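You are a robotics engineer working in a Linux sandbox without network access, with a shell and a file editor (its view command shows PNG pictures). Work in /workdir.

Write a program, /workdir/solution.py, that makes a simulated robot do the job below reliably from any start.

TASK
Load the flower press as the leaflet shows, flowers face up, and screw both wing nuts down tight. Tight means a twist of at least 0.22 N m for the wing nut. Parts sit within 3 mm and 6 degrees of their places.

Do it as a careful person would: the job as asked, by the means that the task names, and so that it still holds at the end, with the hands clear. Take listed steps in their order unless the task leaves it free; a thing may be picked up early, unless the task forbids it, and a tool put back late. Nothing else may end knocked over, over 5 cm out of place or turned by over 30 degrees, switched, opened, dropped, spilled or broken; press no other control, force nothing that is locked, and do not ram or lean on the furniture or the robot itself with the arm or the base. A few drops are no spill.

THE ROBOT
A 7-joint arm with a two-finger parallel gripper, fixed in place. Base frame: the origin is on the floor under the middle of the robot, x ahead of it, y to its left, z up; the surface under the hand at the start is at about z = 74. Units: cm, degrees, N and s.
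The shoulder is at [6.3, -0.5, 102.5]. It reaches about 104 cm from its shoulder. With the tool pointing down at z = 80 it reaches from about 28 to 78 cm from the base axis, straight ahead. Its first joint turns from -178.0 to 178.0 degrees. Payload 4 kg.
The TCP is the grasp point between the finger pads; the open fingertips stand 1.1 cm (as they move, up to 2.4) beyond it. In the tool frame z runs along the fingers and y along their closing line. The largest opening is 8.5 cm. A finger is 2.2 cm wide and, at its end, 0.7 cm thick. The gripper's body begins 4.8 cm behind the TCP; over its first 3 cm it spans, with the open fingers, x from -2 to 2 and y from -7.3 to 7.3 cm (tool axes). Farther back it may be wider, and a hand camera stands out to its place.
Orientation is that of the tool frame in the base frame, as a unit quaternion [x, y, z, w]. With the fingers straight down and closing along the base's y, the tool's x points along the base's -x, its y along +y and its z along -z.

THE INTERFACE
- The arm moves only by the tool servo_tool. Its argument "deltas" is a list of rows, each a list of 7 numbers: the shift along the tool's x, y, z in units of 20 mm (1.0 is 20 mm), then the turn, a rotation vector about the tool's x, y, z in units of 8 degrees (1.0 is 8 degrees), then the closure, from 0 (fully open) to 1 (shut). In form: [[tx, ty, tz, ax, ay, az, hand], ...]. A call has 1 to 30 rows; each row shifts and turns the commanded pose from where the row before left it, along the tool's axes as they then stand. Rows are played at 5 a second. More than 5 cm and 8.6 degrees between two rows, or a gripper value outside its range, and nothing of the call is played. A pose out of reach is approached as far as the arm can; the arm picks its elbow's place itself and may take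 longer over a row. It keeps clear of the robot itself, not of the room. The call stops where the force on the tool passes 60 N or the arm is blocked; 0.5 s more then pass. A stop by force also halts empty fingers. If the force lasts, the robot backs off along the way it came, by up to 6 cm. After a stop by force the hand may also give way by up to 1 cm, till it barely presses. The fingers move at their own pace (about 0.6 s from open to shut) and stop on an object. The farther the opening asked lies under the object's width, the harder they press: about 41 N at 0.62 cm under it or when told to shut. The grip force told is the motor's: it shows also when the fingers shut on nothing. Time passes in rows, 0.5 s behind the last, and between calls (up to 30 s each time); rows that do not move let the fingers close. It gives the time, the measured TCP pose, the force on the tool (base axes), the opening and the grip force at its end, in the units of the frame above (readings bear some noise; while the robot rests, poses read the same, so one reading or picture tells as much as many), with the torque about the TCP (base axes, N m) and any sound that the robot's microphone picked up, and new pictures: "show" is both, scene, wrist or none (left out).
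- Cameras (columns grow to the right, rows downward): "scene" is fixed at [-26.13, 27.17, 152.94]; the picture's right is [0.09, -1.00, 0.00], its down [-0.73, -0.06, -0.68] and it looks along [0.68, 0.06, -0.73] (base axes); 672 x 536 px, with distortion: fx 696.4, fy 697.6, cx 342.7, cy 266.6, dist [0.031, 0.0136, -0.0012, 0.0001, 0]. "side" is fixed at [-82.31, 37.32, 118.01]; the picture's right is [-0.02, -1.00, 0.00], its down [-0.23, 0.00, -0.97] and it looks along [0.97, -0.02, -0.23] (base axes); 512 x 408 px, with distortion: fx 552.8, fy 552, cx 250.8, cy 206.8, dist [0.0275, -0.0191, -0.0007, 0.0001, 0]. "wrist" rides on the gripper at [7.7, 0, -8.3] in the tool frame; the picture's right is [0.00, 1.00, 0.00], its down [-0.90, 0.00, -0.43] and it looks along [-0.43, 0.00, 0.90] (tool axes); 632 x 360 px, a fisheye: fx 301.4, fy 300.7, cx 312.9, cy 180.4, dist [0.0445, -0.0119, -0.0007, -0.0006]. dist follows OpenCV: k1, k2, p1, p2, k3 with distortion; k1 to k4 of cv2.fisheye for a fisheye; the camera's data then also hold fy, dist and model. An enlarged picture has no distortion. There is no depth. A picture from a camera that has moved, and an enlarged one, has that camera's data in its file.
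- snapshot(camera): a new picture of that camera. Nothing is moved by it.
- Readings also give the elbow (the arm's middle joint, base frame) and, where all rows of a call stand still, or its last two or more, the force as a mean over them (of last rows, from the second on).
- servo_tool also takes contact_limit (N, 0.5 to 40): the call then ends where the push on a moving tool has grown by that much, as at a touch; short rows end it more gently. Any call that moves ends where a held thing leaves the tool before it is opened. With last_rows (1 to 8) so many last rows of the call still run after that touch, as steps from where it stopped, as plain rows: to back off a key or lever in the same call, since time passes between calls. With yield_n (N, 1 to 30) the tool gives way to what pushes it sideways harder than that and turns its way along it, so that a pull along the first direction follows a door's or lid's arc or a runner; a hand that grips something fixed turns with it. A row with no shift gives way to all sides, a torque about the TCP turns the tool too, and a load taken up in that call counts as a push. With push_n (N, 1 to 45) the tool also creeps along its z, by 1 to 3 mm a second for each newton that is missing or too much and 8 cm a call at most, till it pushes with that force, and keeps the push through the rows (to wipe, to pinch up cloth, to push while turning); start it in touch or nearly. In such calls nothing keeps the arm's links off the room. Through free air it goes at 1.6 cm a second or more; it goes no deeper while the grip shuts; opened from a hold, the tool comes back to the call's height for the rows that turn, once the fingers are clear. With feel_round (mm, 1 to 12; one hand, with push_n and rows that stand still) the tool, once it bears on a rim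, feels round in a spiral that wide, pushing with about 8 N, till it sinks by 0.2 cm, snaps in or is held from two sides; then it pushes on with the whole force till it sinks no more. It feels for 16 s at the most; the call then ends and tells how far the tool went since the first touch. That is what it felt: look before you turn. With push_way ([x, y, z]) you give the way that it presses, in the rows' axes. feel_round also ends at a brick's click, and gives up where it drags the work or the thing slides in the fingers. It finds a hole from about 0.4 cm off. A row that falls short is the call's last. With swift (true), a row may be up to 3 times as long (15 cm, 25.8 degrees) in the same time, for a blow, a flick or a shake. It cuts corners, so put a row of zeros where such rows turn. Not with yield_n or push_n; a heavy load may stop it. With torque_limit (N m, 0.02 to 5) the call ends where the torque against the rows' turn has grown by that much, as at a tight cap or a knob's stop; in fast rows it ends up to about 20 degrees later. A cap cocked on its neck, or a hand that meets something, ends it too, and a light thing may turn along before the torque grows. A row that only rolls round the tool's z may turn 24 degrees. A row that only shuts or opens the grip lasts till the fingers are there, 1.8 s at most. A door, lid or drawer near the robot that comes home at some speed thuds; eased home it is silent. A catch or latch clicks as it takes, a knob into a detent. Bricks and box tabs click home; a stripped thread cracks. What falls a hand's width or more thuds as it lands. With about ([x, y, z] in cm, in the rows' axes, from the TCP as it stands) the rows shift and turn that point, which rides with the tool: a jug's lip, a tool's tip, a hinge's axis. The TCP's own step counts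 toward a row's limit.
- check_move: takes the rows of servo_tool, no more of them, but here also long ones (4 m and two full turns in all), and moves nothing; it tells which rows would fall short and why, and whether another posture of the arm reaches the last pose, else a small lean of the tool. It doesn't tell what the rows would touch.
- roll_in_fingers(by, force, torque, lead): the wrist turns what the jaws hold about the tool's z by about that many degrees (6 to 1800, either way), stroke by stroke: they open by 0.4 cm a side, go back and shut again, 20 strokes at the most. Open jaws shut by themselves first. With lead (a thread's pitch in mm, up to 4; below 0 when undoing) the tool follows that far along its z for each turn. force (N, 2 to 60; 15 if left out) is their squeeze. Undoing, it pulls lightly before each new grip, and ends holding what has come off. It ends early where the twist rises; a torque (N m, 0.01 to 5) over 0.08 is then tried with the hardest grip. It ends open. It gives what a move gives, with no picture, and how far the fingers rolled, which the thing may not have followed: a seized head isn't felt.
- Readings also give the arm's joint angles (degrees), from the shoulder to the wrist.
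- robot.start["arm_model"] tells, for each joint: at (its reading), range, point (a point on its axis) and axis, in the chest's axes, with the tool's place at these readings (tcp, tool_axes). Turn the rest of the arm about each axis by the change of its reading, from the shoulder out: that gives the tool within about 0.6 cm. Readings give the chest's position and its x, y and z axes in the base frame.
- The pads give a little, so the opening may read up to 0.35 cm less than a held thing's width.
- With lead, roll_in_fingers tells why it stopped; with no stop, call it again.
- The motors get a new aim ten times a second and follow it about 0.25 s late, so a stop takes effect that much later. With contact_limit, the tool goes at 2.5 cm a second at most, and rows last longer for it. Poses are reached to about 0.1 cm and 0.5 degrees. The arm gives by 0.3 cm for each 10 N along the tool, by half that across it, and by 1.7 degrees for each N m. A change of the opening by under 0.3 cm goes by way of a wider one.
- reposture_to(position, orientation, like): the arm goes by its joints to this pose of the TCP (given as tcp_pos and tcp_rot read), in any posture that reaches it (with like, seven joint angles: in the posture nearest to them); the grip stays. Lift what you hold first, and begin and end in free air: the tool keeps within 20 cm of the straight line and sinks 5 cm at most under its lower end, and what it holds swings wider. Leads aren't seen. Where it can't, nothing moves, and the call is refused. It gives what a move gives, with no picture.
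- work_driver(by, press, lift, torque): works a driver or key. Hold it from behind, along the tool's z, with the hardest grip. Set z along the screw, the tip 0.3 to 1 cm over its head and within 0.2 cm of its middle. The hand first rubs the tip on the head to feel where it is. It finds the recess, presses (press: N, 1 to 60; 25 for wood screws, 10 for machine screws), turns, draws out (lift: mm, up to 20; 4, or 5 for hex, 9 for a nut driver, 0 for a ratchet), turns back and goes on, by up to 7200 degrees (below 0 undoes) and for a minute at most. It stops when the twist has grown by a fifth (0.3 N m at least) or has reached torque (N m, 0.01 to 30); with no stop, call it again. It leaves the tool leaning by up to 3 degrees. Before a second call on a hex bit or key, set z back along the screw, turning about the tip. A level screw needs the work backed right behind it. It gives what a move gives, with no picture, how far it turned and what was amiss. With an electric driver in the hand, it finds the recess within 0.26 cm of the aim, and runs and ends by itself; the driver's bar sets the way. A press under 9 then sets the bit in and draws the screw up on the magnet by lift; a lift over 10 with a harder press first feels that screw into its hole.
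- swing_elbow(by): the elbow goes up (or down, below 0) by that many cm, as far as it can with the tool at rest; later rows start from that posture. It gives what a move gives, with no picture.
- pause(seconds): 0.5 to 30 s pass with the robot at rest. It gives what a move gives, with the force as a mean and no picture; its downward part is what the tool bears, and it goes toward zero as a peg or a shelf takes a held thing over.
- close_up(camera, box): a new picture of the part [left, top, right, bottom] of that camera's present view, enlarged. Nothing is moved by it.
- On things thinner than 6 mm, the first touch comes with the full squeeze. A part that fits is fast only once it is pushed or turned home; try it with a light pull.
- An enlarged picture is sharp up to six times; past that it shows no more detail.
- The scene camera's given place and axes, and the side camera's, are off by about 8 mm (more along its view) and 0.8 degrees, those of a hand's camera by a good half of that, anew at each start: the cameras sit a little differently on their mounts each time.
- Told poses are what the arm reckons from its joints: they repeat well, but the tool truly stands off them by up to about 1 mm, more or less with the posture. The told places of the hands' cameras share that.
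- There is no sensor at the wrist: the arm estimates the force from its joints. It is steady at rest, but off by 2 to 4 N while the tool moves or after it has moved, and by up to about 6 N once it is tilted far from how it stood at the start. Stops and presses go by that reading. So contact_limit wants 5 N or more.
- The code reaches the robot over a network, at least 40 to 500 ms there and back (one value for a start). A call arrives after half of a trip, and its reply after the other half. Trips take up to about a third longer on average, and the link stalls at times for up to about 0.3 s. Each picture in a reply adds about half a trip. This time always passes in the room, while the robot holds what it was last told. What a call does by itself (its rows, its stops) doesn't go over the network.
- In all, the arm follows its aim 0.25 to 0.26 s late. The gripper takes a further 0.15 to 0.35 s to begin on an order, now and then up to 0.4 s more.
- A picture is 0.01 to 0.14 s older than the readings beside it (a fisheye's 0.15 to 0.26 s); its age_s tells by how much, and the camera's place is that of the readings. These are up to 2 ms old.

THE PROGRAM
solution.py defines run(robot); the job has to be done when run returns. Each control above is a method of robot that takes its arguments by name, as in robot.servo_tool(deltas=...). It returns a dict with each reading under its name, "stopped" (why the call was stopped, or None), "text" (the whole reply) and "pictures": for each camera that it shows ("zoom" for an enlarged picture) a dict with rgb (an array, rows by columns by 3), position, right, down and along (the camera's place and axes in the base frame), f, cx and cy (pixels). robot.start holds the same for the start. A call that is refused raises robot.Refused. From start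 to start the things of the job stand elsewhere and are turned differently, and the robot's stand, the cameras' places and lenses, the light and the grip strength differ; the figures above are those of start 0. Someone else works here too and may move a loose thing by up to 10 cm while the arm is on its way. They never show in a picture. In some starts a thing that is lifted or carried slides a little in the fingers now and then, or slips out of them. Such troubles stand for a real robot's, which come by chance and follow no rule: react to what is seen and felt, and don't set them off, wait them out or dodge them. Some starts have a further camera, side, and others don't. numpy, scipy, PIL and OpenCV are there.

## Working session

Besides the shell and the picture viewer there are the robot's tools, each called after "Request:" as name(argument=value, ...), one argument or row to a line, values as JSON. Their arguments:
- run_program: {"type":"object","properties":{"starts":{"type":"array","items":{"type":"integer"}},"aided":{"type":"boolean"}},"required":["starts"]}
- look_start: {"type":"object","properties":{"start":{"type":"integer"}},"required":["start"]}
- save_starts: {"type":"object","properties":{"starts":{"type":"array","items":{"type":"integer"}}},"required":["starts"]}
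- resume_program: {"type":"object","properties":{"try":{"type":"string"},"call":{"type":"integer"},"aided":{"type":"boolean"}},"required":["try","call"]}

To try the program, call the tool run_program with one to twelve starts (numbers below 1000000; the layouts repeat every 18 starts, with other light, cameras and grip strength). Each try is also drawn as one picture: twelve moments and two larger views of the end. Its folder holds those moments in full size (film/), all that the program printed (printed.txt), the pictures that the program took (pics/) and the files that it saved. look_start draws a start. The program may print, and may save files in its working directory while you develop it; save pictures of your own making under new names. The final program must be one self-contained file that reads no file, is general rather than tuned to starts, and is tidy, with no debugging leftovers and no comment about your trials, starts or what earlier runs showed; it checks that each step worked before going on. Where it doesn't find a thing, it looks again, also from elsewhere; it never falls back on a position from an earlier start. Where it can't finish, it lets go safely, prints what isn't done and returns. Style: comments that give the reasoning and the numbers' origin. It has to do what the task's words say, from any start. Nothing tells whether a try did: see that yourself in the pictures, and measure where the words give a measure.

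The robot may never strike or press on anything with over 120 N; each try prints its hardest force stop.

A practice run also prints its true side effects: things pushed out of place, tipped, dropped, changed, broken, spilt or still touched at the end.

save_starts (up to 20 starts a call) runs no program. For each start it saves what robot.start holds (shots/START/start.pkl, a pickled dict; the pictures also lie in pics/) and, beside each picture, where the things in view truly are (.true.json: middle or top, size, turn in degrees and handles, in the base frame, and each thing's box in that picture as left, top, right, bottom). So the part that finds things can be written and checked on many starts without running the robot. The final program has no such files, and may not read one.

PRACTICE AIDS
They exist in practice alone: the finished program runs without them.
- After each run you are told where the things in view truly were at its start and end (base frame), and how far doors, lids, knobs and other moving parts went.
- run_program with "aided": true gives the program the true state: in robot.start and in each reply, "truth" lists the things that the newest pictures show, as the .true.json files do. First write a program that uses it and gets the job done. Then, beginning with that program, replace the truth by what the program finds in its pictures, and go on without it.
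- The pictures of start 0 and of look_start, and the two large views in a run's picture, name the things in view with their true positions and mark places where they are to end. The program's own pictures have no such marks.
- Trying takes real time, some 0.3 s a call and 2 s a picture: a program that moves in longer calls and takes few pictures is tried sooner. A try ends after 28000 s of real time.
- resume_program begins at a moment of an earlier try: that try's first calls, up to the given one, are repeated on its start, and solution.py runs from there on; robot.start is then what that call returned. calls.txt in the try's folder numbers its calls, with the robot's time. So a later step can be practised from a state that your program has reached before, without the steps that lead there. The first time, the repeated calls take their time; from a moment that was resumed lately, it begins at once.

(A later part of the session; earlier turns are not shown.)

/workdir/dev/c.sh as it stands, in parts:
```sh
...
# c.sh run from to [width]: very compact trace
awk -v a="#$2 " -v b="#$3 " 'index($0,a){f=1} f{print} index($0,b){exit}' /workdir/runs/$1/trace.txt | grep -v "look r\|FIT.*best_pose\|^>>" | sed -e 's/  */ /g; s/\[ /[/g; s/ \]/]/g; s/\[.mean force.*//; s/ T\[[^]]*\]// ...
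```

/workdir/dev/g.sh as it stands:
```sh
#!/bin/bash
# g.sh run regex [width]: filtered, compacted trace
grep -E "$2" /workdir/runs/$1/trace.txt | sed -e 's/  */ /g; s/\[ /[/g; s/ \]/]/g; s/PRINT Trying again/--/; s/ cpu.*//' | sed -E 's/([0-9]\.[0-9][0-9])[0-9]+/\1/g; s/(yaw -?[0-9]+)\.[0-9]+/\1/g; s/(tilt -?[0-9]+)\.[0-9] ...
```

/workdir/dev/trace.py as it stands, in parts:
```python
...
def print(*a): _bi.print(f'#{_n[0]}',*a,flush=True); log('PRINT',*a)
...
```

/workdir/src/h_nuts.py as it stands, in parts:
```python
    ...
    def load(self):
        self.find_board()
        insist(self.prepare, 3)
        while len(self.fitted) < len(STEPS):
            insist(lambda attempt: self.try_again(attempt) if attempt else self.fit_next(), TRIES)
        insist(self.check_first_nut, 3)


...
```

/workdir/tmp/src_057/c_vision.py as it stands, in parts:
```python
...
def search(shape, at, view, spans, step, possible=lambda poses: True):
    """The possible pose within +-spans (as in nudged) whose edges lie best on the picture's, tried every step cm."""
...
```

View /workdir/runs/057_start7/film.png

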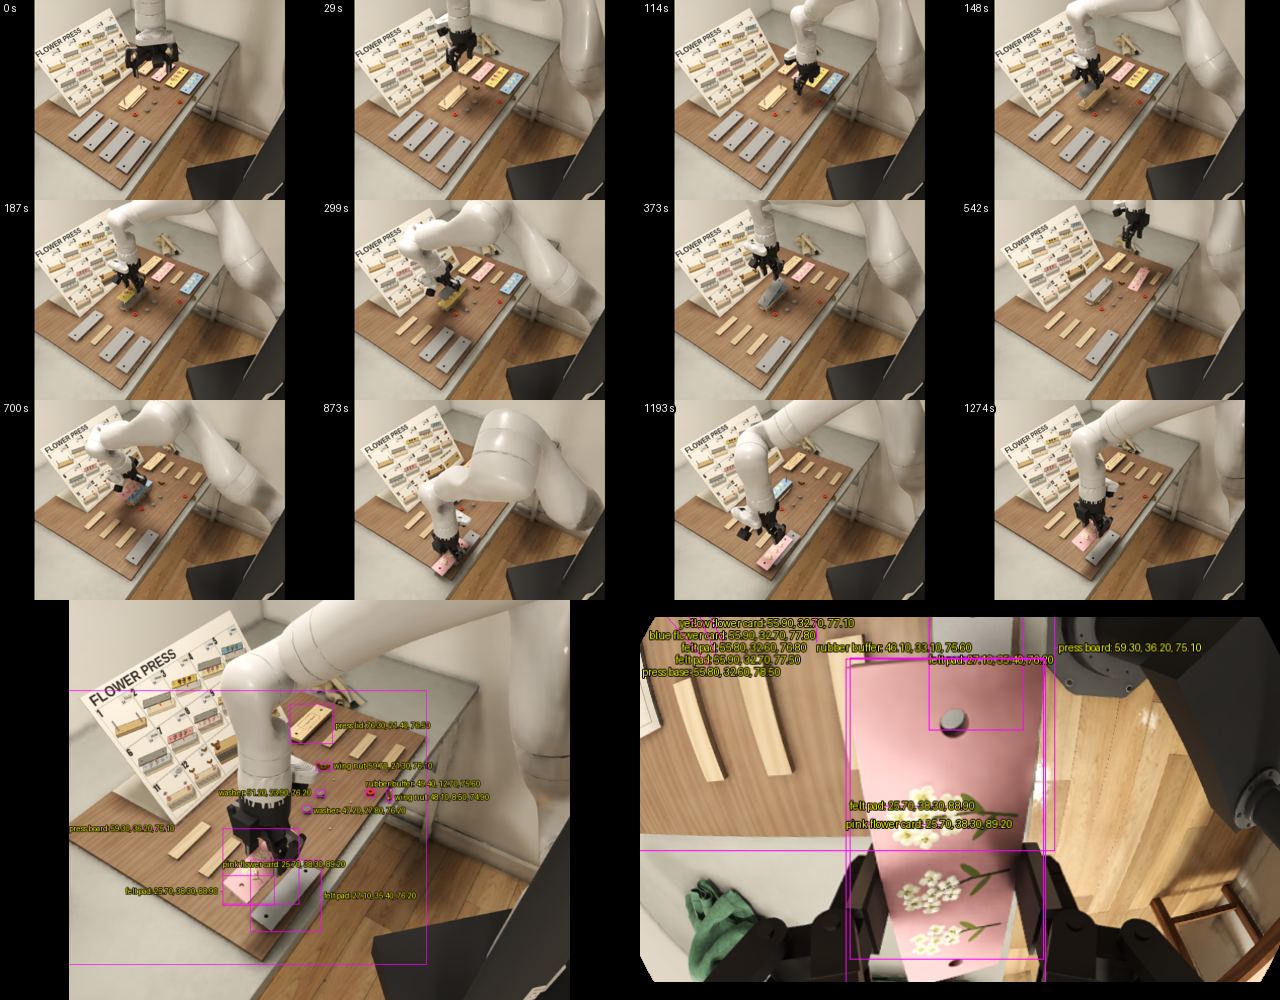

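```bash
cd /workdir; dev/g.sh 057_start7 '^(DROPPED|TRUE [pfbly][ielu][nldue][ktl ]|FOUND (pink|felt|face)|GRASP|PUSH|PRINT|>> (lay_down|turn_over|shove|thread_on|slide|check_seated)|!! (free|lay|check_seated|take|thread))' 170 | head -75 | tail -48; grep -n '#2[5-9][0-9] \|#30[0-9] ' runs/057_start7/trace.txt | grep -v look | awk 'NR>8' | sed -e 's/  */ /g' | cut -c1-170 | head -50
```

```text
>> thread_on 0
DROPPED felt pad 17 18 [-0.08 0.00 7.86] yaw 1 tilt 0
!! thread_on: the felt pad has slipped from the fingers
--: the felt pad has slipped from the fingers.
>> check_seated felt pad 0 1
!! check_seated: the felt pad does not lie on its seat
TRUE felt pad [-0.4 0. 5.3] yaw 1 tilt 16
FOUND face plain,turned (np.True_, np.True_)
FOUND felt pad [-0.3 0. 5.1] 932] yaw 1 tilt 16 [170, 182]
GRASP felt pad w 5.00 open 6.10 tool [-0.46 0.03 6.60] yaw 1 tilt 173 roll 81 in hand [0.03 -0. 1.69] yaw 0 tilt 170 next 0.0
>> thread_on 0
>> slide_down
>> check_seated felt pad 0 0
GRASP pink card w 5.00 open 6.10 tool [22.49 -1.79 2.54] yaw 0 tilt 180 roll 62 in hand [-0. 0. 1.69] yaw 0 tilt 180 next 0.0
>> thread_on 0
DROPPED pink card 10 16 [3.16 -0.10 7.94] yaw 0 tilt 0
!! thread_on: the arm stopped short (None)
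--: the arm stopped short (None).
>> lay_down 15.81
!! lay_down: the arm stopped short (stopped in row 17: the held thing left the tool; the commanded pose is now the measured one)
!! free_hand: the arm stopped short (stopped in row 17: the held thing left the tool; the commanded pose is now the measured one)
>> check_seated pink card 0 1
!! check_seated: the pink card does not lie on its seat
TRUE pink card [21.4 -11.2 1.1] yaw 5 tilt 6
FOUND face plain,turned (np.False_, np.False_)
FOUND pink card [21.5 -11.3 1.] .835] yaw 4 tilt 5 [233, 245]
GRASP pink card w 5.00 open 6.10 tool [24.66 -11.04 2.95] yaw 5 tilt 179 roll 50 in hand [-3.16 0. 2.12] yaw 0 tilt 174 next 0.0
>> thread_on 0
!! thread_on: the pink card has slipped from the fingers
--: the pink card has slipped from the fingers.
>> check_seated pink card 0 2
!! check_seated: the pink card does not lie on its seat
TRUE pink card [3.8 -0.5 3.5] yaw 1 tilt 0
FOUND face plain,turned (np.False_, np.False_)
FOUND pink card [3.9 -0.5 3.3] .209] yaw 0 tilt 0 [262, 274]
GRASP pink card w 5.00 open 6.10 tool [8.49 -0.41 4.89] yaw -179 tilt 173 roll -107 in hand [4.78 0. 1.10] yaw -180 tilt 173 next 0.0
>> thread_on 0
>> slide_down
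>> slide_down
>> slide_down
>> lay_down
GRASP pink card w 5.00 open 6.10 tool [-22.5 -17.8 2.49] yaw -180 tilt 180 roll -71 in hand [0. 0. 1.69] yaw 180 tilt 180 next 0.0
!! take: the pink card is no longer where it was
--: the pink card is no longer where it was.
>> check_seated pink card 0 3
!! check_seated: the pink card does not lie on its seat
TRUE pink card [-24.2 -17.8 1.9] yaw -4 tilt 0
FOUND face plain,turned (np.False_, np.False_)
512: #259 t607.4 _play n=6 p[54.73, 34.25, 91.29] F[1.1, 0.8, -0.3] T[0.01, 0.11, 0.01] gap 8.48 0.2 j[-5, 64, 4, 71, 98] ['mean force: [0.21, 0.39, -0.85]']
513: #260 t608.2 _play n=1 p[54.73, 34.25, 91.29] F[1.1, 0.2, -0.9] T[0.08, 0.09, 0.03] gap 8.48 0.1 j[-5, 64, 4, 71, 98] ['mean force: [1.13, 0.24, -0.49]']
514: #261 t612.2 _play n=16 p[48.51, 25.04, 98.04] F[0.0, -1.0, -1.5] T[0.28, 0.04, -0.07] gap 8.48 0.0 j[19, 82, -9, 71, 22] ['mean force: [0.43, -0.32, -1.24]']
516: #263 t616.4 _play n=16 p[56.88, 17.9, 98.04] F[-1.4, 0.5, -2.0] T[0.0, -0.2, -0.1] gap 8.48 0.1 j[-1, 71, 1, 75, 115] ['mean force: [-1.19, 0.51, -1.69]']
518: #265 t620.5 _play n=16 p[60.46, 10.14, 98.0] F[1.1, -0.7, -0.8] T[0.15, 0.21, -0.08] gap 8.48 0.1 j[20, 68, -12, 77, 43] ['mean force: [0.88, -0.71, -0.75]']
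520: #267 t624.7 _play n=16 p[61.22, 13.65, 98.08] F[1.5, 1.8, -0.3] T[-0.21, 0.18, -0.06] gap 8.48 0.1 j[40, 65, -25, 82, -42] ['mean force: [0.88, 0.99, -0.56]']
522: #269 t627.8 _play n=11 p[41.45, 33.56, 97.98] F[0.5, 0.2, -1.1] T[0.1, -0.04, -0.03] gap 8.48 0.0 j[41, 84, -20, 73, -71] ['mean force: [0.5, 0.41, -0.93]']
524: #271 t632.0 _play n=16 p[33.73, 37.08, 98.16] F[1.6, -0.8, -0.3] T[0.22, 0.27, -0.12] gap 8.48 0.1 j[20, 88, -9, 69, 0] ['mean force: [1.58, -0.35, -0.62]']
526: #273 t636.1 _play n=16 p[37.19, 37.73, 97.98] F[1.8, -0.7, -0.4] T[0.1, 0.22, -0.04] gap 8.48 0.0 j[-1, 83, 0, 70, 84] ['mean force: [1.73, -0.51, -0.73]']
548: #275 t664.4 _play n=1 p[37.19, 37.73, 97.99] F[0.6, 0.3, -1.7] T[-0.04, 0.04, -0.05] gap 6.07 0.0 j[-1, 83, 0, 70, 84] ['mean force: [0.7, 0.65, -2.16]']
549: #276 t667.4 _play n=11 p[58.83, 29.56, 82.98] F[1.4, -0.1, -0.5] T[0.11, 0.13, -0.1] gap 6.07 0.1 j[4, 70, 4, 58, 102] ['mean force: [1.17, 0.09, -0.87]']
553: #278 t670.6 _play n=12 {'contact_limit': 7} p[59.26, 29.34, 80.08] F[1.4, -0.1, 0.3] T[0.1, 0.18, -0.08] gap 6.07 0.0 j[4, 70, 4, 55, 102] ['mean force: [1.13, 0.75,
554: #279 t671.8 _play n=3 p[59.25, 29.36, 79.97] F[1.4, 0.6, 0.5] T[0.01, 0.17, -0.11] gap 6.07 0.1 j[4, 70, 4, 55, 102] ['mean force: [1.26, 0.69, 0.31]']
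555: #280 t673.0 _play n=3 p[59.17, 29.31, 79.96] F[-0.6, 0.5, 0.5] T[0.02, -0.13, -0.08] gap 6.07 0.1 j[4, 71, 4, 55, 102] ['mean force: [0.64, 0.66, 0.09]']
556: #281 t674.2 _play n=1 p[59.19, 29.33, 79.99] F[1.2, -0.7, 0.2] T[0.17, 0.16, -0.07] gap 5.05 4.6 j[4, 71, 4, 55, 101] ['mean force: [-0.04, -0.33, 0.28]']
557: #282 t675.8 _play n=5 p[59.14, 29.29, 81.43] F[0.0, 1.0, 0.5] T[-0.11, 0.01, -0.12] gap 5.05 4.3 j[4, 70, 4, 57, 101] ['mean force: [0.04, 1.44, 0.36]']
559: #283 t678.7 _play n=10 p[56.62, 32.35, 84.76] F[1.4, 0.0, 0.6] T[0.1, 0.17, -0.07] gap 5.02 4.6 j[4, 70, 5, 61, 98] ['mean force: [1.9, -0.44, 0.47]']
562: #285 t680.6 _play n=5 p[56.62, 32.39, 83.75] F[0.5, 0.8, 0.2] T[-0.07, 0.0, -0.01] gap 5.02 4.8 j[4, 70, 5, 60, 97] ['mean force: [0.71, 0.86, 0.53]']
564: #286 t683.4 _play n=11 {'contact_limit': 6} p[56.63, 32.38, 82.41] F[0.1, 0.3, 0.5] T[0.03, 0.08, -0.03] gap 5.02 4.4 j[3, 70, 5, 59, 97] ['mean force: [0.26, 0.52, 
572: #288 t686.1 _play n=7 p[56.66, 32.38, 84.42] F[2.1, -0.4, 0.5] T[0.13, 0.28, -0.14] gap 5.02 4.4 j[3, 69, 5, 61, 97] ['mean force: [1.4, -0.49, 0.11]']
573: #289 t688.4 _play n=7 p[56.34, 32.65, 84.56] F[2.0, 0.2, 0.1] T[-0.02, 0.33, -0.11] gap 5.02 4.7 j[11, 70, 12, 61, 89] ['mean force: [1.87, 0.14, -0.1]']
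576: #291 t690.1 _play n=4 p[56.34, 32.62, 83.58] F[1.2, 0.0, -0.5] T[-0.01, 0.14, -0.11] gap 5.02 4.4 j[11, 70, 12, 60, 89] ['mean force: [1.08, -0.21, -0.25]']
578: #292 t693.0 _play n=11 {'contact_limit': 6} p[56.37, 32.67, 82.3] F[1.0, 0.1, 0.0] T[0.04, 0.25, -0.08] gap 5.02 5.1 j[11, 71, 12, 58, 89] ['mean force: [0.89, 0.38,
583: #294 t695.6 _play n=7 p[56.36, 32.68, 84.26] F[1.1, 0.7, -0.8] T[0.03, 0.11, -0.18] gap 5.02 4.3 j[10, 70, 12, 61, 89] ['mean force: [0.99, 0.15, -0.64]']
584: #295 t697.9 _play n=7 p[56.2, 32.86, 84.2] F[2.9, 0.5, -0.1] T[-0.14, 0.36, -0.22] gap 5.02 4.7 j[17, 71, 19, 61, 80] ['mean force: [2.14, 0.74, -0.04]']
587: #297 t699.6 _play n=4 p[56.29, 32.69, 83.24] F[1.1, 0.6, -0.7] T[-0.11, 0.13, -0.14] gap 5.02 4.8 j[17, 72, 19, 60, 80] ['mean force: [1.39, 0.75, -0.34]']
588: #298 t700.9 _play n=3 p[56.26, 32.76, 83.23] F[1.1, 0.8, 0.8] T[-0.1, 0.14, -0.2] gap 5.02 4.7 j[16, 72, 19, 60, 80] ['mean force: [1.19, 0.75, 0.78]']
590: #299 t703.7 _play n=11 {'contact_limit': 6} p[56.29, 32.75, 82.01] F[1.6, 0.1, 1.5] T[0.07, 0.24, -0.23] gap 5.02 4.6 j[16, 72, 19, 59, 80] ['mean force: [1.32, 0.12
595: #301 t706.3 _play n=7 p[56.27, 32.72, 83.96] F[1.6, -1.2, -0.9] T[0.15, 0.09, -0.15] gap 5.02 4.7 j[16, 71, 19, 60, 80] ['mean force: [1.47, -0.83, -1.08]']
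597: #302 t711.5 _play n=20 p[26.47, 37.5, 79.38] F[1.8, -0.1, 1.2] T[0.04, 0.27, -0.21] gap 5.02 4.7 j[21, 86, 18, 70, 44] ['mean force: [1.79, -0.33, 1.44]']
598: #303 t713.2 _play n=9 {'contact_limit': 7} p[26.41, 37.49, 78.36] F[0.2, 0.0, 2.6] T[0.07, 0.22, -0.14] gap 5.02 4.4 j[20, 86, 18, 68, 44] stopped in row 5: the forc
599: #304 t714.4 _play n=1 p[26.4, 37.49, 78.36] F[0.9, 1.7, 0.6] T[-0.11, 0.16, -0.26] gap 6.07 0.1 j[20, 86, 18, 68, 43] ['mean force: [0.39, 1.36, 1.74]']
600: #305 t716.6 _play n=8 p[25.05, 39.06, 80.46] F[1.4, 0.9, 0.9] T[-0.04, 0.19, -0.3] gap 6.07 0.1 j[20, 83, 18, 73, 44] ['mean force: [1.01, 1.04, 1.56]']
603: #306 t720.1 _play n=1 p[25.06, 39.06, 80.46] F[1.8, 0.6, 0.8] T[-0.02, 0.23, -0.28] gap 6.07 0.1 j[20, 83, 18, 73, 44] ['mean force: [1.7, 0.53, 0.86]']
604: #307 t722.9 _play n=10 p[24.9, 38.92, 80.49] F[1.7, -0.4, 0.2] T[0.19, 0.27, -0.03] gap 6.07 0.1 j[0, 108, 0, 37, 71] ['mean force: [0.94, 0.06, -0.26]']
614: #309 t725.8 _play n=10 p[24.92, 39.0, 90.06] F[0.2, 0.4, -0.2] T[-0.08, -0.1, -0.15] gap 6.07 0.1 j[0, 102, 0, 52, 71] ['mean force: [0.08, 0.5, -0.07]']
```

```bash
cd /workdir; python3 - <<'E'
import pickle,glob
last=None
for f in sorted(glob.glob('runs/057_start7/views/*')):
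    t=pickle.load(open(f,'rb'))['truth'] or []
    c=[tuple(x['centre']) for x in t if x['name'] in('press board',)]
    if c and c!=last: print(f[-8:-4],c); last=c
E
awk '/DROPPED pink/{p=1} p' runs/057_start7/trace.txt | grep -v '^TRUE\|^FIT.*best_pose' | head -75 | sed -e 's/  */ /g; s/\[.mean force.*//' | cut -c1-190
```

```text
0003 [(56.9, 39.2, 75.1)]
0229 [(59.3, 36.2, 75.1)]
DROPPED pink card 10 16 [ 3.161 -0.107 7.947] yaw 0.13 tilt 0.26
!! thread_on: the arm stopped short (None)
!! fit_next: the arm stopped short (None)
PRINT Trying again: the arm stopped short (None).
>> try_again 1 cpu 157
>> free_hand cpu 157
 #222 t503.4 _play n=7 p[55.57, 33.31, 86.67] F[0.5, 0.9, -2.5] T[-0.18, 0.05, 0.03] gap 5.02 4.8 j[40, 68, -32, 71, -58] 
 #223 look r=9
FIT 86 look_in_hand pink card share 0.17 at [ 3.073 -0.22 9.911] yaw 0.36 tilt 0.26 moved [-0.132 -0.018 -0.026] [-0. 0.1 0.2]
 #224 t507.1 _play n=12 p[55.6, 33.32, 97.57] F[1.6, 1.0, -0.6] T[-0.2, 0.19, -0.12] gap 5.02 4.8 j[42, 57, -30, 86, -62] 
>> lay_down 15.813693433224257 cpu 157
 #225 t511.5 _play n=28 p[56.48, 14.38, 79.88] F[1.5, -2.5, -2.4] T[0.4, 0.25, -0.05] gap 4.75 0.1 j[38, 90, -36, 53, -32] stopped in row 17: the held thing left the tool; the commanded pose
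!! lay_down: the arm stopped short (stopped in row 17: the held thing left the tool; the commanded pose is now the measured one)
!! free_hand: the arm stopped short (stopped in row 17: the held thing left the tool; the commanded pose is now the measured one)
>> free_hand cpu 158
 #226 t514.1 _play n=10 p[56.4, 14.69, 90.07] F[0.3, 1.4, -0.9] T[-0.09, -0.08, -0.05] gap 4.79 0.1 j[42, 84, -29, 65, -37] 
>> check_seated pink card 0 1 cpu 158
 #227 t515.4 _play n=1 p[56.4, 14.69, 90.07] F[0.9, 0.6, -0.6] T[0.0, 0.05, -0.01] gap 8.48 0.1 j[42, 84, -29, 65, -37] 
 #228 t519.3 _play n=16 p[51.96, 34.2, 88.84] F[0.8, 0.1, 0.1] T[-0.01, -0.09, 0.02] gap 8.48 0.1 j[18, 72, -14, 66, 18] 
 #229 look r=9
FIT 87 check_seated other share 0.00 at [-0.197 -0.083 0.004] yaw 0.17 tilt 0.00 moved [-0.104 0.068 0. ] [0. 0. 0.]
FIT 88 check_seated pink card share 0.28 at [-0.204 -0.079 3.131] yaw 1.13 tilt 0.20 moved [-0.107 0.075 -0.013] [-0.2 0. 1. ]
LOOKS [4.706 0.047 0.034 0.075]
LOOKS [ 4.843 -0.049 0.088 0.075]
!! check_seated: the pink card does not lie on its seat
>> free_hand cpu 158
 #230 t521.4 _play n=6 p[51.92, 34.15, 91.35] F[1.8, 0.7, -0.8] T[0.11, 0.19, -0.05] gap 8.48 0.1 j[19, 70, -13, 70, 18] 
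 #231 t522.2 _play n=1 p[51.92, 34.15, 91.35] F[1.3, 0.4, -0.3] T[0.15, 0.13, -0.05] gap 8.48 0.1 j[19, 70, -13, 70, 18] 
 #232 t526.2 _play n=16 p[37.28, 43.45, 98.01] F[0.8, -0.1, 0.6] T[0.04, 0.07, 0.03] gap 8.48 0.0 j[-4, 72, 3, 74, 79] 
 #233 look r=30
 #234 t530.3 _play n=16 p[33.63, 42.78, 98.03] F[-0.2, 0.2, -0.8] T[0.11, -0.09, -0.05] gap 8.48 0.0 j[16, 79, -9, 72, -5] 
 #235 look r=30
 #236 t534.5 _play n=16 p[41.46, 39.11, 97.98] F[1.0, 1.6, -0.8] T[-0.29, 0.11, -0.14] gap 8.48 0.0 j[40, 75, -23, 77, -75] 
 #237 look r=30
 #238 t537.6 _play n=11 p[61.13, 19.31, 98.13] F[-0.5, 0.7, -0.5] T[-0.13, -0.1, -0.01] gap 8.48 0.1 j[37, 60, -25, 84, -49] 
 #239 look r=30
 #240 t541.7 _play n=16 p[60.47, 15.8, 98.01] F[1.5, 0.5, -0.5] T[-0.08, 0.18, 0.11] gap 8.48 0.1 j[19, 65, -12, 78, 37] 
 #241 look r=30
 #242 t545.9 _play n=16 p[57.02, 23.54, 98.05] F[0.0, -0.5, -1.7] T[0.25, -0.05, -0.01] gap 8.48 0.0 j[-3, 65, 1, 77, 109] 
 #243 look r=30
 #244 t550.0 _play n=16 p[48.47, 30.67, 98.07] F[0.7, -0.8, -0.4] T[0.27, 0.03, -0.08] gap 8.48 0.1 j[17, 75, -10, 74, 17] 
 #245 look r=30
>> check_plates cpu 159
FOUND buffer [ 9.3 -18.8 0.4] tilt 0 [233, 245]
FOUND buffer [-7.3 -6.6 0.4] tilt 0 [233, 245]
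FOUND washer [-2.7 -9.5 1.1] tilt 0 [233, 245]
FOUND washer [ 2.9 -9.6 1.1] tilt 0 [233, 245]
FOUND wing nut [10.7 -5.4 1. ] tilt 0 [233, 245]
FOUND wing nut [ 15.5 -23. -0.2] tilt 0 [233, 245]
>> note_fallen pink card cpu 160
FOUND face plain,turned (np.False_, np.False_)
FOUND pink card [ 21.5 -11.3 1. ] .835] yaw 4.99 tilt 5.90 [233, 245]
>> fit_next cpu 184
>> take cpu 184
GRASP pink card w 5.00 open 6.10 tool [ 24.666 -11.04 2.957] yaw 5.03 tilt 179.59 roll 50 in hand [-3.169 0. 2.122] yaw 0.00 tilt 174.12 next 0.0
 #246 t578.8 _play n=1 p[48.47, 30.67, 98.08] F[1.0, 0.5, 0.1] T[-0.03, 0.07, -0.03] gap 6.07 0.0 j[17, 75, -10, 74, 17] 
 #247 t582.7 _play n=15 p[62.95, 10.18, 81.16] F[0.8, 0.3, -2.4] T[-0.08, 0.11, 0.03] gap 6.07 0.1 j[34, 76, -31, 60, -29] 
 #248 look r=8.90684671661213
FIT 89 find_again pink card share 1.00 at [ 21.433 -11.293 0.838] yaw 5.04 tilt 5.98 moved [-0.045 0.06 0.002] [-0.4 -0.1 0. ]
FIT 90 find_again pink card share 1.00 at [ 21.433 -11.293 0.838] yaw 5.04 tilt 5.98 moved [0.008 0.015 0.01 ] [-0.4 -0.1 0. ]
 #249 t585.9 _play n=12 {'contact_limit': 7} p[62.95, 10.43, 78.18] F[1.0, 0.9, 0.3] T[-0.11, 0.11, 0.06] gap 6.07 0.1 j[33, 77, -32, 57, -28] 
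 #250 t587.1 _play n=3 p[62.95, 10.37, 78.09] F[1.7, 0.3, 0.0] T[0.05, 0.18, 0.1] gap 6.07 0.2 j[33, 77, -32, 57, -28] 
 #251 t588.3 _play n=3 p[62.96, 10.4, 77.96] F[1.2, 1.1, -1.8] T[-0.09, 0.13, 0.17] gap 6.07 0.0 j[33, 77, -32, 57, -28] 
 #252 t589.5 _play n=1 p[62.98, 10.43, 77.98] F[0.9, 0.6, -0.3] T[-0.07, 0.09, 0.13] gap 5.02 4.0 j[33, 77, -32, 57, -29] 
 #253 t591.1 _play n=5 p[63.03, 10.37, 79.49] F[1.5, 0.3, -0.7] T[-0.09, 0.24, -0.04] gap 5.02 3.8 j[34, 76, -31, 59, -29] 
>> thread_on 0 cpu 187
 #254 t595.8 _play n=21 p[55.7, 33.28, 84.78] F[0.2, 0.6, -0.7] T[-0.09, 0.05, 0.03] gap 4.79 0.1 j[34, 67, -34, 71, -56] stopped in row 19: the held thing left the tool; the commanded pose 
!! thread_on: the pink card has slipped from the fingers
!! fit_next: the pink card has slipped from the fingers
!! try_again: the pink card has slipped from the fingers
PRINT Trying again: the pink card has slipped from the fingers.
>> try_again 2 cpu 188
>> free_hand cpu 188
 #255 t597.8 _play n=7 p[55.95, 33.07, 89.97] F[1.0, -0.6, -0.8] T[0.2, 0.06, -0.01] gap 4.79 0.0 j[35, 63, -32, 78, -58] 
>> check_seated pink card 0 2 cpu 188
```

```bash
cd /workdir; tail -12 runs/057_start7/trace.txt | sed -e 's/  */ /g; s/\[.mean force.*//' | cut -c1-170; echo; awk '/DROPPED blue/{p=1} p' runs/057_start9/trace.txt | grep -A9 '^GRASP\|^DROPPED\|^TRUE blue' | grep -v '^TRUE [wb][aiu]\|^FIT.*best_pose\|^FOUND [wb][aiu]\| look r\|^>> \|^--\|^!! [ft][ir]' | sed -e 's/  */ /g; s/\[.mean force.*//; s/ _play//; s/T\[[^]]*\]//; s/j\[[^]]*\]//' | cut -c1-165
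```

```text
 #549 t1265.7 _play n=3 p[25.73, 38.39, 78.33] F[2.0, -0.1, -0.3] T[0.09, 0.34, 0.08] gap 6.17 0.8 j[8, 111, -23, 32, -85] 
 #550 t1266.9 _play n=3 p[25.68, 38.42, 78.37] F[1.4, 1.3, 0.1] T[-0.13, 0.24, 0.12] gap 6.11 0.1 j[8, 111, -22, 32, -85] 
 #551 t1268.1 _play n=3 p[25.69, 38.4, 78.41] F[0.1, 0.2, 0.4] T[-0.01, -0.01, 0.09] gap 6.11 0.0 j[8, 111, -23, 32, -85] 
 #552 t1269.3 _play n=1 p[25.65, 38.36, 78.46] F[-1.7, 0.1, 0.7] T[-0.2, 0.13, 0.03] gap 4.88 1.4 j[8, 111, -23, 32, -85] 
 #553 t1270.9 _play n=5 p[25.67, 38.36, 79.92] F[0.5, 0.2, -1.9] T[0.13, 0.07, -0.03] gap 4.88 0.1 j[9, 111, -22, 34, -86] 
!! take: the pink card has slipped from the fingers
!! fit_next: the pink card has slipped from the fingers
!! try_again: the pink card has slipped from the fingers
PRINT STOPPED the pink card has slipped from the fingers 5
>> free_hand cpu 353
 #554 t1273.5 _play n=10 p[25.88, 38.16, 90.08] F[1.3, -0.7, -1.2] T[0.08, 0.22, 0.0] gap 4.88 0.5 j[13, 105, -16, 50, -92] 
PRINT end cpu 353

DROPPED blue card 15 21 [ 3.228 -0.102 7.998] yaw 0.61 tilt 0.23
!! thread_on: the arm stopped short (None)
PRINT Trying again: the arm stopped short (None).
 #205 t583.7 n=7 p[48.45, 47.48, 90.03] F[-0.4, -0.8, 0.7]  gap 4.84 0.1  
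 #206 t585.3 n=1 p[48.44, 47.48, 90.02] F[-0.4, -0.9, 0.5]  gap 8.53 0.0  
 #207 t589.7 n=16 p[44.77, 48.39, 88.87] F[-1.1, 0.5, 1.4]  gap 8.53 0.0  
TRUE blue card [ 7.8 -4. 1.6] yaw 12.0 tilt 35
FOUND face plain,turned (np.False_, np.False_)
FOUND blue card [ 7.7 -4. 1.6] 9 ] yaw 11.98 tilt 33.70 [212, 224]
GRASP blue card w 4.68 open 5.78 tool [12.439 -3.194 2.565] yaw -167.96 tilt 170.30 roll -108 in hand [4.805 0.055 1.1 ] yaw -180.00 tilt 156.00 next 3.0
 #225 t659.1 n=1 p[29.9, 57.63, 98.12] F[0.4, 0.9, 2.4]  gap 5.83 0.0  
 #226 t663.0 n=13 p[52.51, 38.41, 80.6] F[-0.9, -0.8, 1.4]  gap 5.83 0.0  
FIT 80 find_again blue card share 0.83 at [ 7.669 -3.941 1.48 ] yaw 11.85 tilt 35.27 moved [ 0. 0.03 -0.01] [ 1.6 0.1 -0.2]
FIT 81 find_again blue card share 0.82 at [ 7.669 -3.941 1.48 ] yaw 11.85 tilt 35.27 moved [-0.021 -0.002 0.048] [ 1.6 0.1 -0.2]
 #228 t667.2 n=12 {'contact_limit': 7} p[52.71, 38.83, 77.74] F[0.1, 0.2, 1.7]  gap 5.83 0.0  
 #229 t668.8 n=3 p[52.74, 38.84, 77.76] F[-0.7, 0.1, 4.4]  gap 5.83 0.5  
 #230 t670.5 n=3 p[52.74, 38.85, 77.75] F[-0.6, 0.2, 5.9]  gap 5.83 0.4  
 #231 t672.2 n=3 p[52.75, 38.83, 77.72] F[-1.4, 0.3, 6.8]  gap 5.89 1.5  
TRUE blue card [ 7.8 -4. 1.6] yaw 11.0 tilt 34
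FOUND face plain,turned (np.False_, np.False_)
FOUND blue card [ 7.7 -4.1 1.6] 62] yaw 11.38 tilt 33.70 [241, 253]
GRASP blue card w 4.54 open 5.64 tool [10.845 -3.555 2.395] yaw -168.62 tilt 174.30 roll -105 in hand [3.2 0.063 0.931] yaw 180.00 tilt 152.00 next 3.0
 #254 t754.1 n=1 p[30.01, 51.94, 98.1] F[-1.5, 0.0, 1.5]  gap 5.68 0.1  
 #255 t757.9 n=13 p[51.19, 39.45, 80.45] F[1.1, -1.3, 0.3]  gap 5.68 0.2  
FIT 84 find_again blue card share 0.82 at [ 7.702 -3.978 1.446] yaw 11.31 tilt 34.49 moved [ 0.054 0.024 -0.016] [ 0.8 0. -0.1]
FIT 85 find_again blue card share 0.82 at [ 7.702 -3.978 1.446] yaw 11.31 tilt 34.49 moved [ 0.022 -0.025 -0.055] [ 0.8 0. -0.1]
 #257 t762.3 n=12 {'contact_limit': 7} p[51.35, 39.71, 77.61] F[-0.6, -1.2, 1.2]  gap 5.68 0.0  
 #258 t763.9 n=3 p[51.43, 39.67, 77.54] F[-0.5, -0.7, 1.1]  gap 5.68 0.2  
 #259 t765.5 n=3 p[51.47, 39.77, 77.51] F[-1.4, -0.7, 3.9]  gap 5.68 0.0  
 #260 t767.1 n=3 p[51.42, 39.76, 77.5] F[-0.4, -0.3, 3.7]  gap 5.68 0.5  
TRUE blue card [ 7.8 -4.3 1.6] yaw 10.0 tilt 32
FOUND face plain,turned (np.False_, np.False_)
FOUND blue card [ 7.7 -4.3 1.5] 17] yaw 10.51 tilt 31.59 [271, 283]
GRASP blue card w 4.68 open 5.78 tool [10.88 -3.796 2.484] yaw 10.54 tilt 172.41 roll 75 in hand [-3.204 -0.055 1.084] yaw -0.00 tilt 156.00 next 3.0
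 #308 t917.7 n=1 p[36.79, 32.99, 84.09] F[-2.5, -0.3, -1.0]  gap 5.8 0.0  
 #309 t920.8 n=9 p[51.01, 39.16, 80.56] F[-0.5, -1.0, 0.5]  gap 5.8 0.2  
FIT 130 find_again blue card share 0.89 at [ 7.646 -4.288 1.339] yaw 10.41 tilt 32.70 moved [-0.104 -0.037 -0.078] [ 1.1 0.3 -0.3]
FIT 131 find_again blue card share 0.88 at [ 7.647 -4.288 1.339] yaw 10.41 tilt 32.72 moved [-0.05 0.042 -0.1 ] [ 1.1 0.3 -0.3]
 #311 t925.1 n=12 {'contact_limit': 7} p[51.06, 39.43, 77.62] F[-0.5, -0.4, 0.9]  gap 5.83 0.2  
 #312 t926.7 n=3 p[51.07, 39.5, 77.61] F[-2.1, -0.6, 4.8]  gap 5.83 1.0  
 #313 t928.3 n=3 p[51.09, 39.53, 77.57] F[-2.1, -0.9, 5.5]  gap 5.83 1.6  
 #314 t930.0 n=1 p[51.17, 39.41, 77.77] F[-2.7, -3.7, 8.3]  gap 4.64 4.2  
TRUE blue card [ 7.9 -4.4 1.5] yaw 10.0 tilt 32
FOUND face plain,turned (np.False_, np.False_)
FOUND blue card [ 7.7 -4.4 1.5] 367] yaw 9.52 tilt 31.39 [323, 335]
GRASP blue card w 4.68 open 5.78 tool [ 9.692 -4.197 2.429] yaw 9.55 tilt 172.61 roll 77 in hand [-1.954 -0.055 1.078] yaw 0.00 tilt 156.00 next 3.0
 #336 t1013.1 n=1 p[41.25, 44.92, 98.14] F[0.8, -0.6, 1.1]  gap 5.77 0.0  
 #337 t1017.5 n=16 p[49.78, 39.63, 80.49] F[-1.4, 0.7, -0.7]  gap 5.77 0.1  
FIT 134 find_again blue card share 0.91 at [ 7.674 -4.389 1.273] yaw 9.53 tilt 31.66 moved [-0.082 0. -0.095] [ 0.3 0.4 -0.3]
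FIT 135 find_again blue card share 0.91 at [ 7.675 -4.389 1.273] yaw 9.53 tilt 31.67 moved [ 0.01 0.008 -0.057] [ 0.3 0.4 -0.3]
 #339 t1021.9 n=12 {'contact_limit': 7} p[50.0, 40.03, 77.56] F[-2.1, -1.5, 1.2]  gap 5.77 0.1  
 #340 t1023.5 n=3 p[50.08, 40.11, 77.54] F[-2.6, -1.4, 3.5]  gap 5.8 0.6  
 #341 t1025.1 n=3 p[50.05, 40.08, 77.53] F[-2.9, -1.2, 6.3]  gap 5.8 0.7  
 #342 t1026.7 n=1 p[50.1, 40.18, 77.74] F[-3.7, -1.7, 7.2]  gap 4.55 0.9  
TRUE blue card [ 7.9 -4.7 1.3] yaw 9.0 tilt 25
FOUND face plain,turned (np.False_, np.False_)
FOUND blue card [ 7.8 -4.7 1.2] 121] yaw 8.88 tilt 25.58 [350, 362]
GRASP blue card w 4.79 open 5.89 tool [12.552 -4.102 2.338] yaw 8.89 tilt 174.42 roll 75 in hand [-4.802 -0.046 1.228] yaw 0.00 tilt 160.00 next 2.5
 #363 t1105.5 n=1 p[29.88, 52.0, 98.14] F[-0.7, 1.7, 1.7]  gap 5.92 0.1  
 #364 t1112.4 n=28 p[52.03, 37.87, 80.31] F[-1.0, -0.2, 2.6]  gap 5.92 0.0  
FIT 138 find_again blue card share 0.99 at [ 7.705 -4.733 1.064] yaw 8.82 tilt 25.24 moved [-0.091 0.018 -0.057] [-0.3 0.2 -0.2]
FIT 139 find_again blue card share 1.00 at [ 7.704 -4.733 1.063] yaw 8.83 tilt 25.24 moved [ 0.002 0.029 -0.028] [-0.3 0.2 -0.2]
 #366 t1116.6 n=12 {'contact_limit': 7} p[52.16, 38.13, 77.61] F[-0.4, 0.6, 3.0]  gap 5.92 0.0  
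 #367 t1118.2 n=3 p[52.18, 38.13, 77.43] F[-0.4, -0.3, 1.6]  gap 5.92 0.1  
 #368 t1119.9 n=3 p[52.1, 38.13, 77.39] F[0.5, 0.1, 3.5]  gap 5.92 0.4  
 #369 t1121.5 n=1 p[52.08, 37.99, 77.55] F[-1.8, -1.5, 6.0]  gap 4.93 10.0  
```

View /workdir/runs/057_start9/film.png

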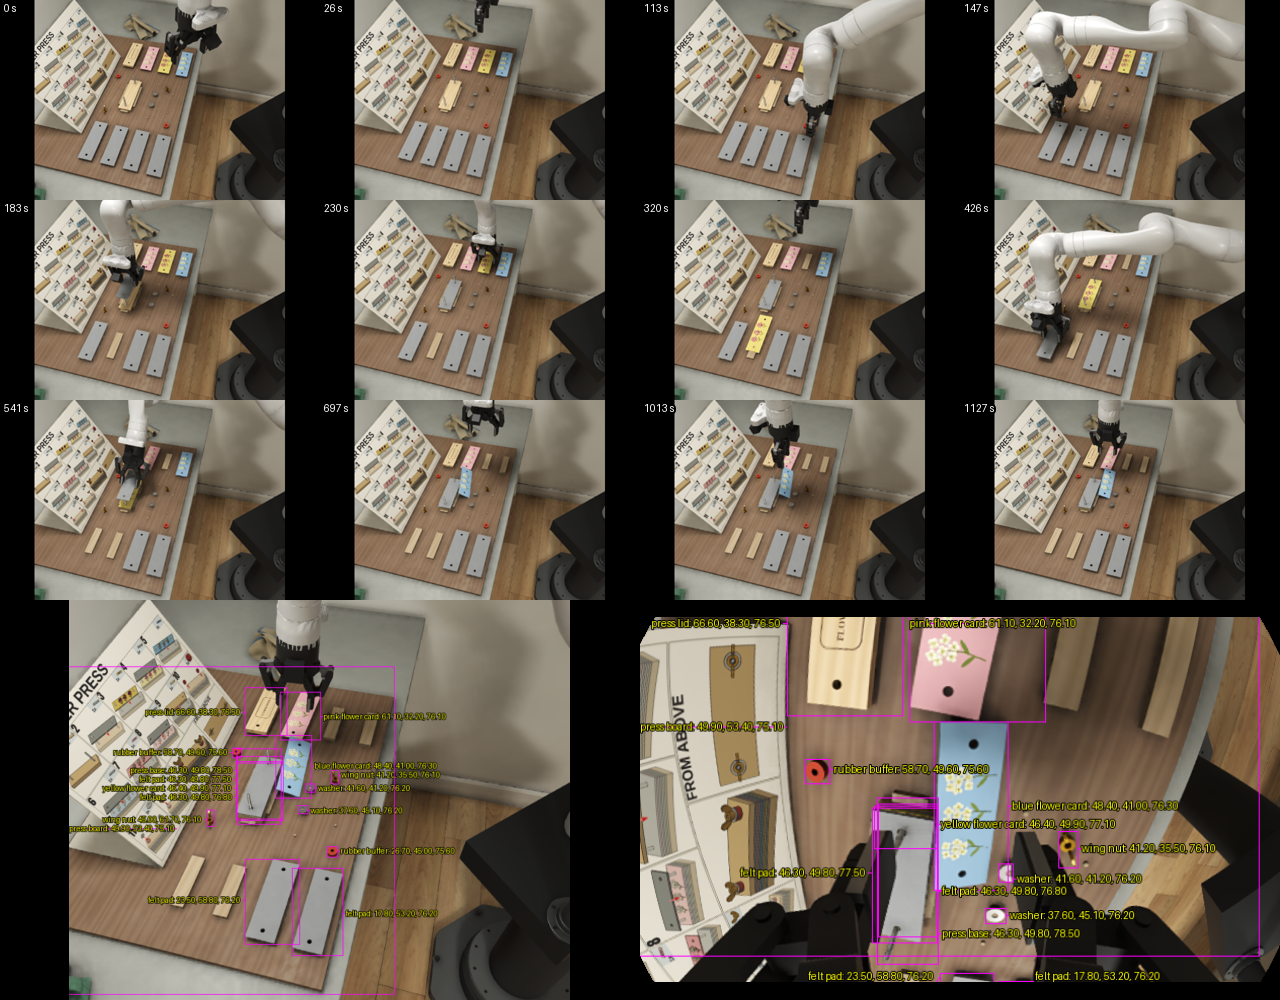

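```bash
cd /workdir; cat > tmp/t5.py <<'E'
import glob,re,pickle,numpy as np
for r in sorted(glob.glob('/workdir/runs/0[2-5]*/trace.txt')):
    L=open(r).read().split('\n'); found=None
    for i,l in enumerate(L):
        m=re.match(r'GRASP (\w+ card|felt pad|lid) w (\S+) open \S+ tool \[(.*?)\] yaw (\S+) tilt (\S+) roll \S+ in hand \[(.*?)\] yaw \S+ tilt (\S+)',l)
        if not m: continue
        fit=None; out='?'; g=''
        for k in L[i+1:i+40]:
            f=re.match(r'FIT \d+ (?:find_again|take) .* at \[(.*?)\] yaw (\S+) tilt (\S+)',k)
            if f: fit=f
            q=re.search(r' n=1 .*gap (\S+) (\S+)',k)
            if q: g=q[1]+' '+q[2]
            if k.startswith('!! take'): out=k[9:]; break
            if k.startswith('>> '): out='ok'; break
        if not fit: continue
        p=np.array(fit[1].split(),float); tilt=float(fit[3]); tz=np.array(m[3].split(),float)[2]
        if tz<2.9 and (tilt>2 or p[2]<.5): print(r.split('/')[-2][:11],m[1][:4],'w',m[2],'z %.1f tilt %.0f'%(p[2],tilt),'tool z %.2f lean %.0f'%(tz,180-float(m[5])),'grip',g,out[-28:])
E
python3 tmp/t5.py; grep -n "stopped in.*60\|force on the tool passed\|passes" runs/057_start13/trace.txt | cut -c1-250 | head
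```

```text
021_start1 lid w 5.00 z 0.6 tilt 13 tool z 2.75 lean 13 grip 5.02 12.0 ok
021_start2 felt w 5.00 z 0.5 tilt 10 tool z 2.60 lean 12 grip 4.99 9.3 ok
021_start2 felt w 5.00 z 0.0 tilt 0 tool z 2.02 lean 0 grip 4.99 6.8 ok
021_start5 felt w 5.00 z 0.0 tilt 0 tool z 2.09 lean 0 grip 5.05 6.6 ok
021_start5 pink w 5.00 z 0.6 tilt 14 tool z 2.33 lean 7 grip 4.92 1.8 has slipped from the fingers
021_start5 pink w 5.00 z 0.6 tilt 14 tool z 2.36 lean 6 grip 5.02 2.8 ok
021_start5 lid w 5.00 z 0.6 tilt 4 tool z 2.26 lean 4 grip 5.02 8.8 ok
021_start6 felt w 5.00 z 0.7 tilt 16 tool z 2.62 lean 13 grip 5.01 7.2 ok
025_start9 lid w 5.00 z 0.7 tilt 5 tool z 2.28 lean 5 grip 6.12 0.1 id is no longer where it was
057_start0 felt w 5.00 z 0.7 tilt 5 tool z 2.39 lean 5 grip 5.0 7.9 ok
057_start13 blue w 4.79 z 1.3 tilt 31 tool z 2.53 lean 11 grip 4.54 6.2 has slipped from the fingers
057_start13 blue w 4.68 z 1.1 tilt 25 tool z 2.14 lean 2 grip 4.67 3.9 ok
057_start13 blue w 5.00 z 0.6 tilt 8 tool z 2.68 lean 7 grip 4.99 6.7 ok
057_start5 yell w 4.88 z 0.9 tilt 21 tool z 2.28 lean 6 grip 4.88 2.6 ok
057_start7 pink w 5.00 z 0.2 tilt 5 tool z 2.50 lean 0 grip 6.07 0.1 rd is no longer where it was
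057_start7 pink w 5.00 z 0.5 tilt 2 tool z 2.50 lean 0 grip 6.17 0.0 rd is no longer where it was
057_start9 blue w 4.68 z 1.5 tilt 35 tool z 2.56 lean 10 grip 4.64 4.3 has slipped from the fingers
057_start9 blue w 4.54 z 1.4 tilt 34 tool z 2.40 lean 6 grip 4.47 5.9 has slipped from the fingers
057_start9 blue w 4.68 z 1.3 tilt 33 tool z 2.48 lean 8 grip 4.64 4.2 has slipped from the fingers
057_start9 blue w 4.68 z 1.3 tilt 32 tool z 2.43 lean 7 grip 4.55 0.9 d not close on the blue card
057_start9 blue w 4.79 z 1.1 tilt 25 tool z 2.34 lean 6 grip 4.93 10.0 has slipped from the fingers
135:   #61 t169.7 _play n=25  p[40.96, 54.73, 86.55] F[0.7, -0.8, 2.4] T[-0.07, 0.15, -0.03] gap 5.63 30.0 j[-36, 53, 34, 75, 60] stopped in row 15: the force on the tool passed its limit at 70 N (the readings are from after the stop); the commanded 
136:!! lay_down: the arm stopped short (stopped in row 15: the force on the tool passed its limit at 70 N (the readings are from after the stop); the commanded pose is now the measured one)
137:!! free_hand: the arm stopped short (stopped in row 15: the force on the tool passed its limit at 70 N (the readings are from after the stop); the commanded pose is now the measured one)
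```

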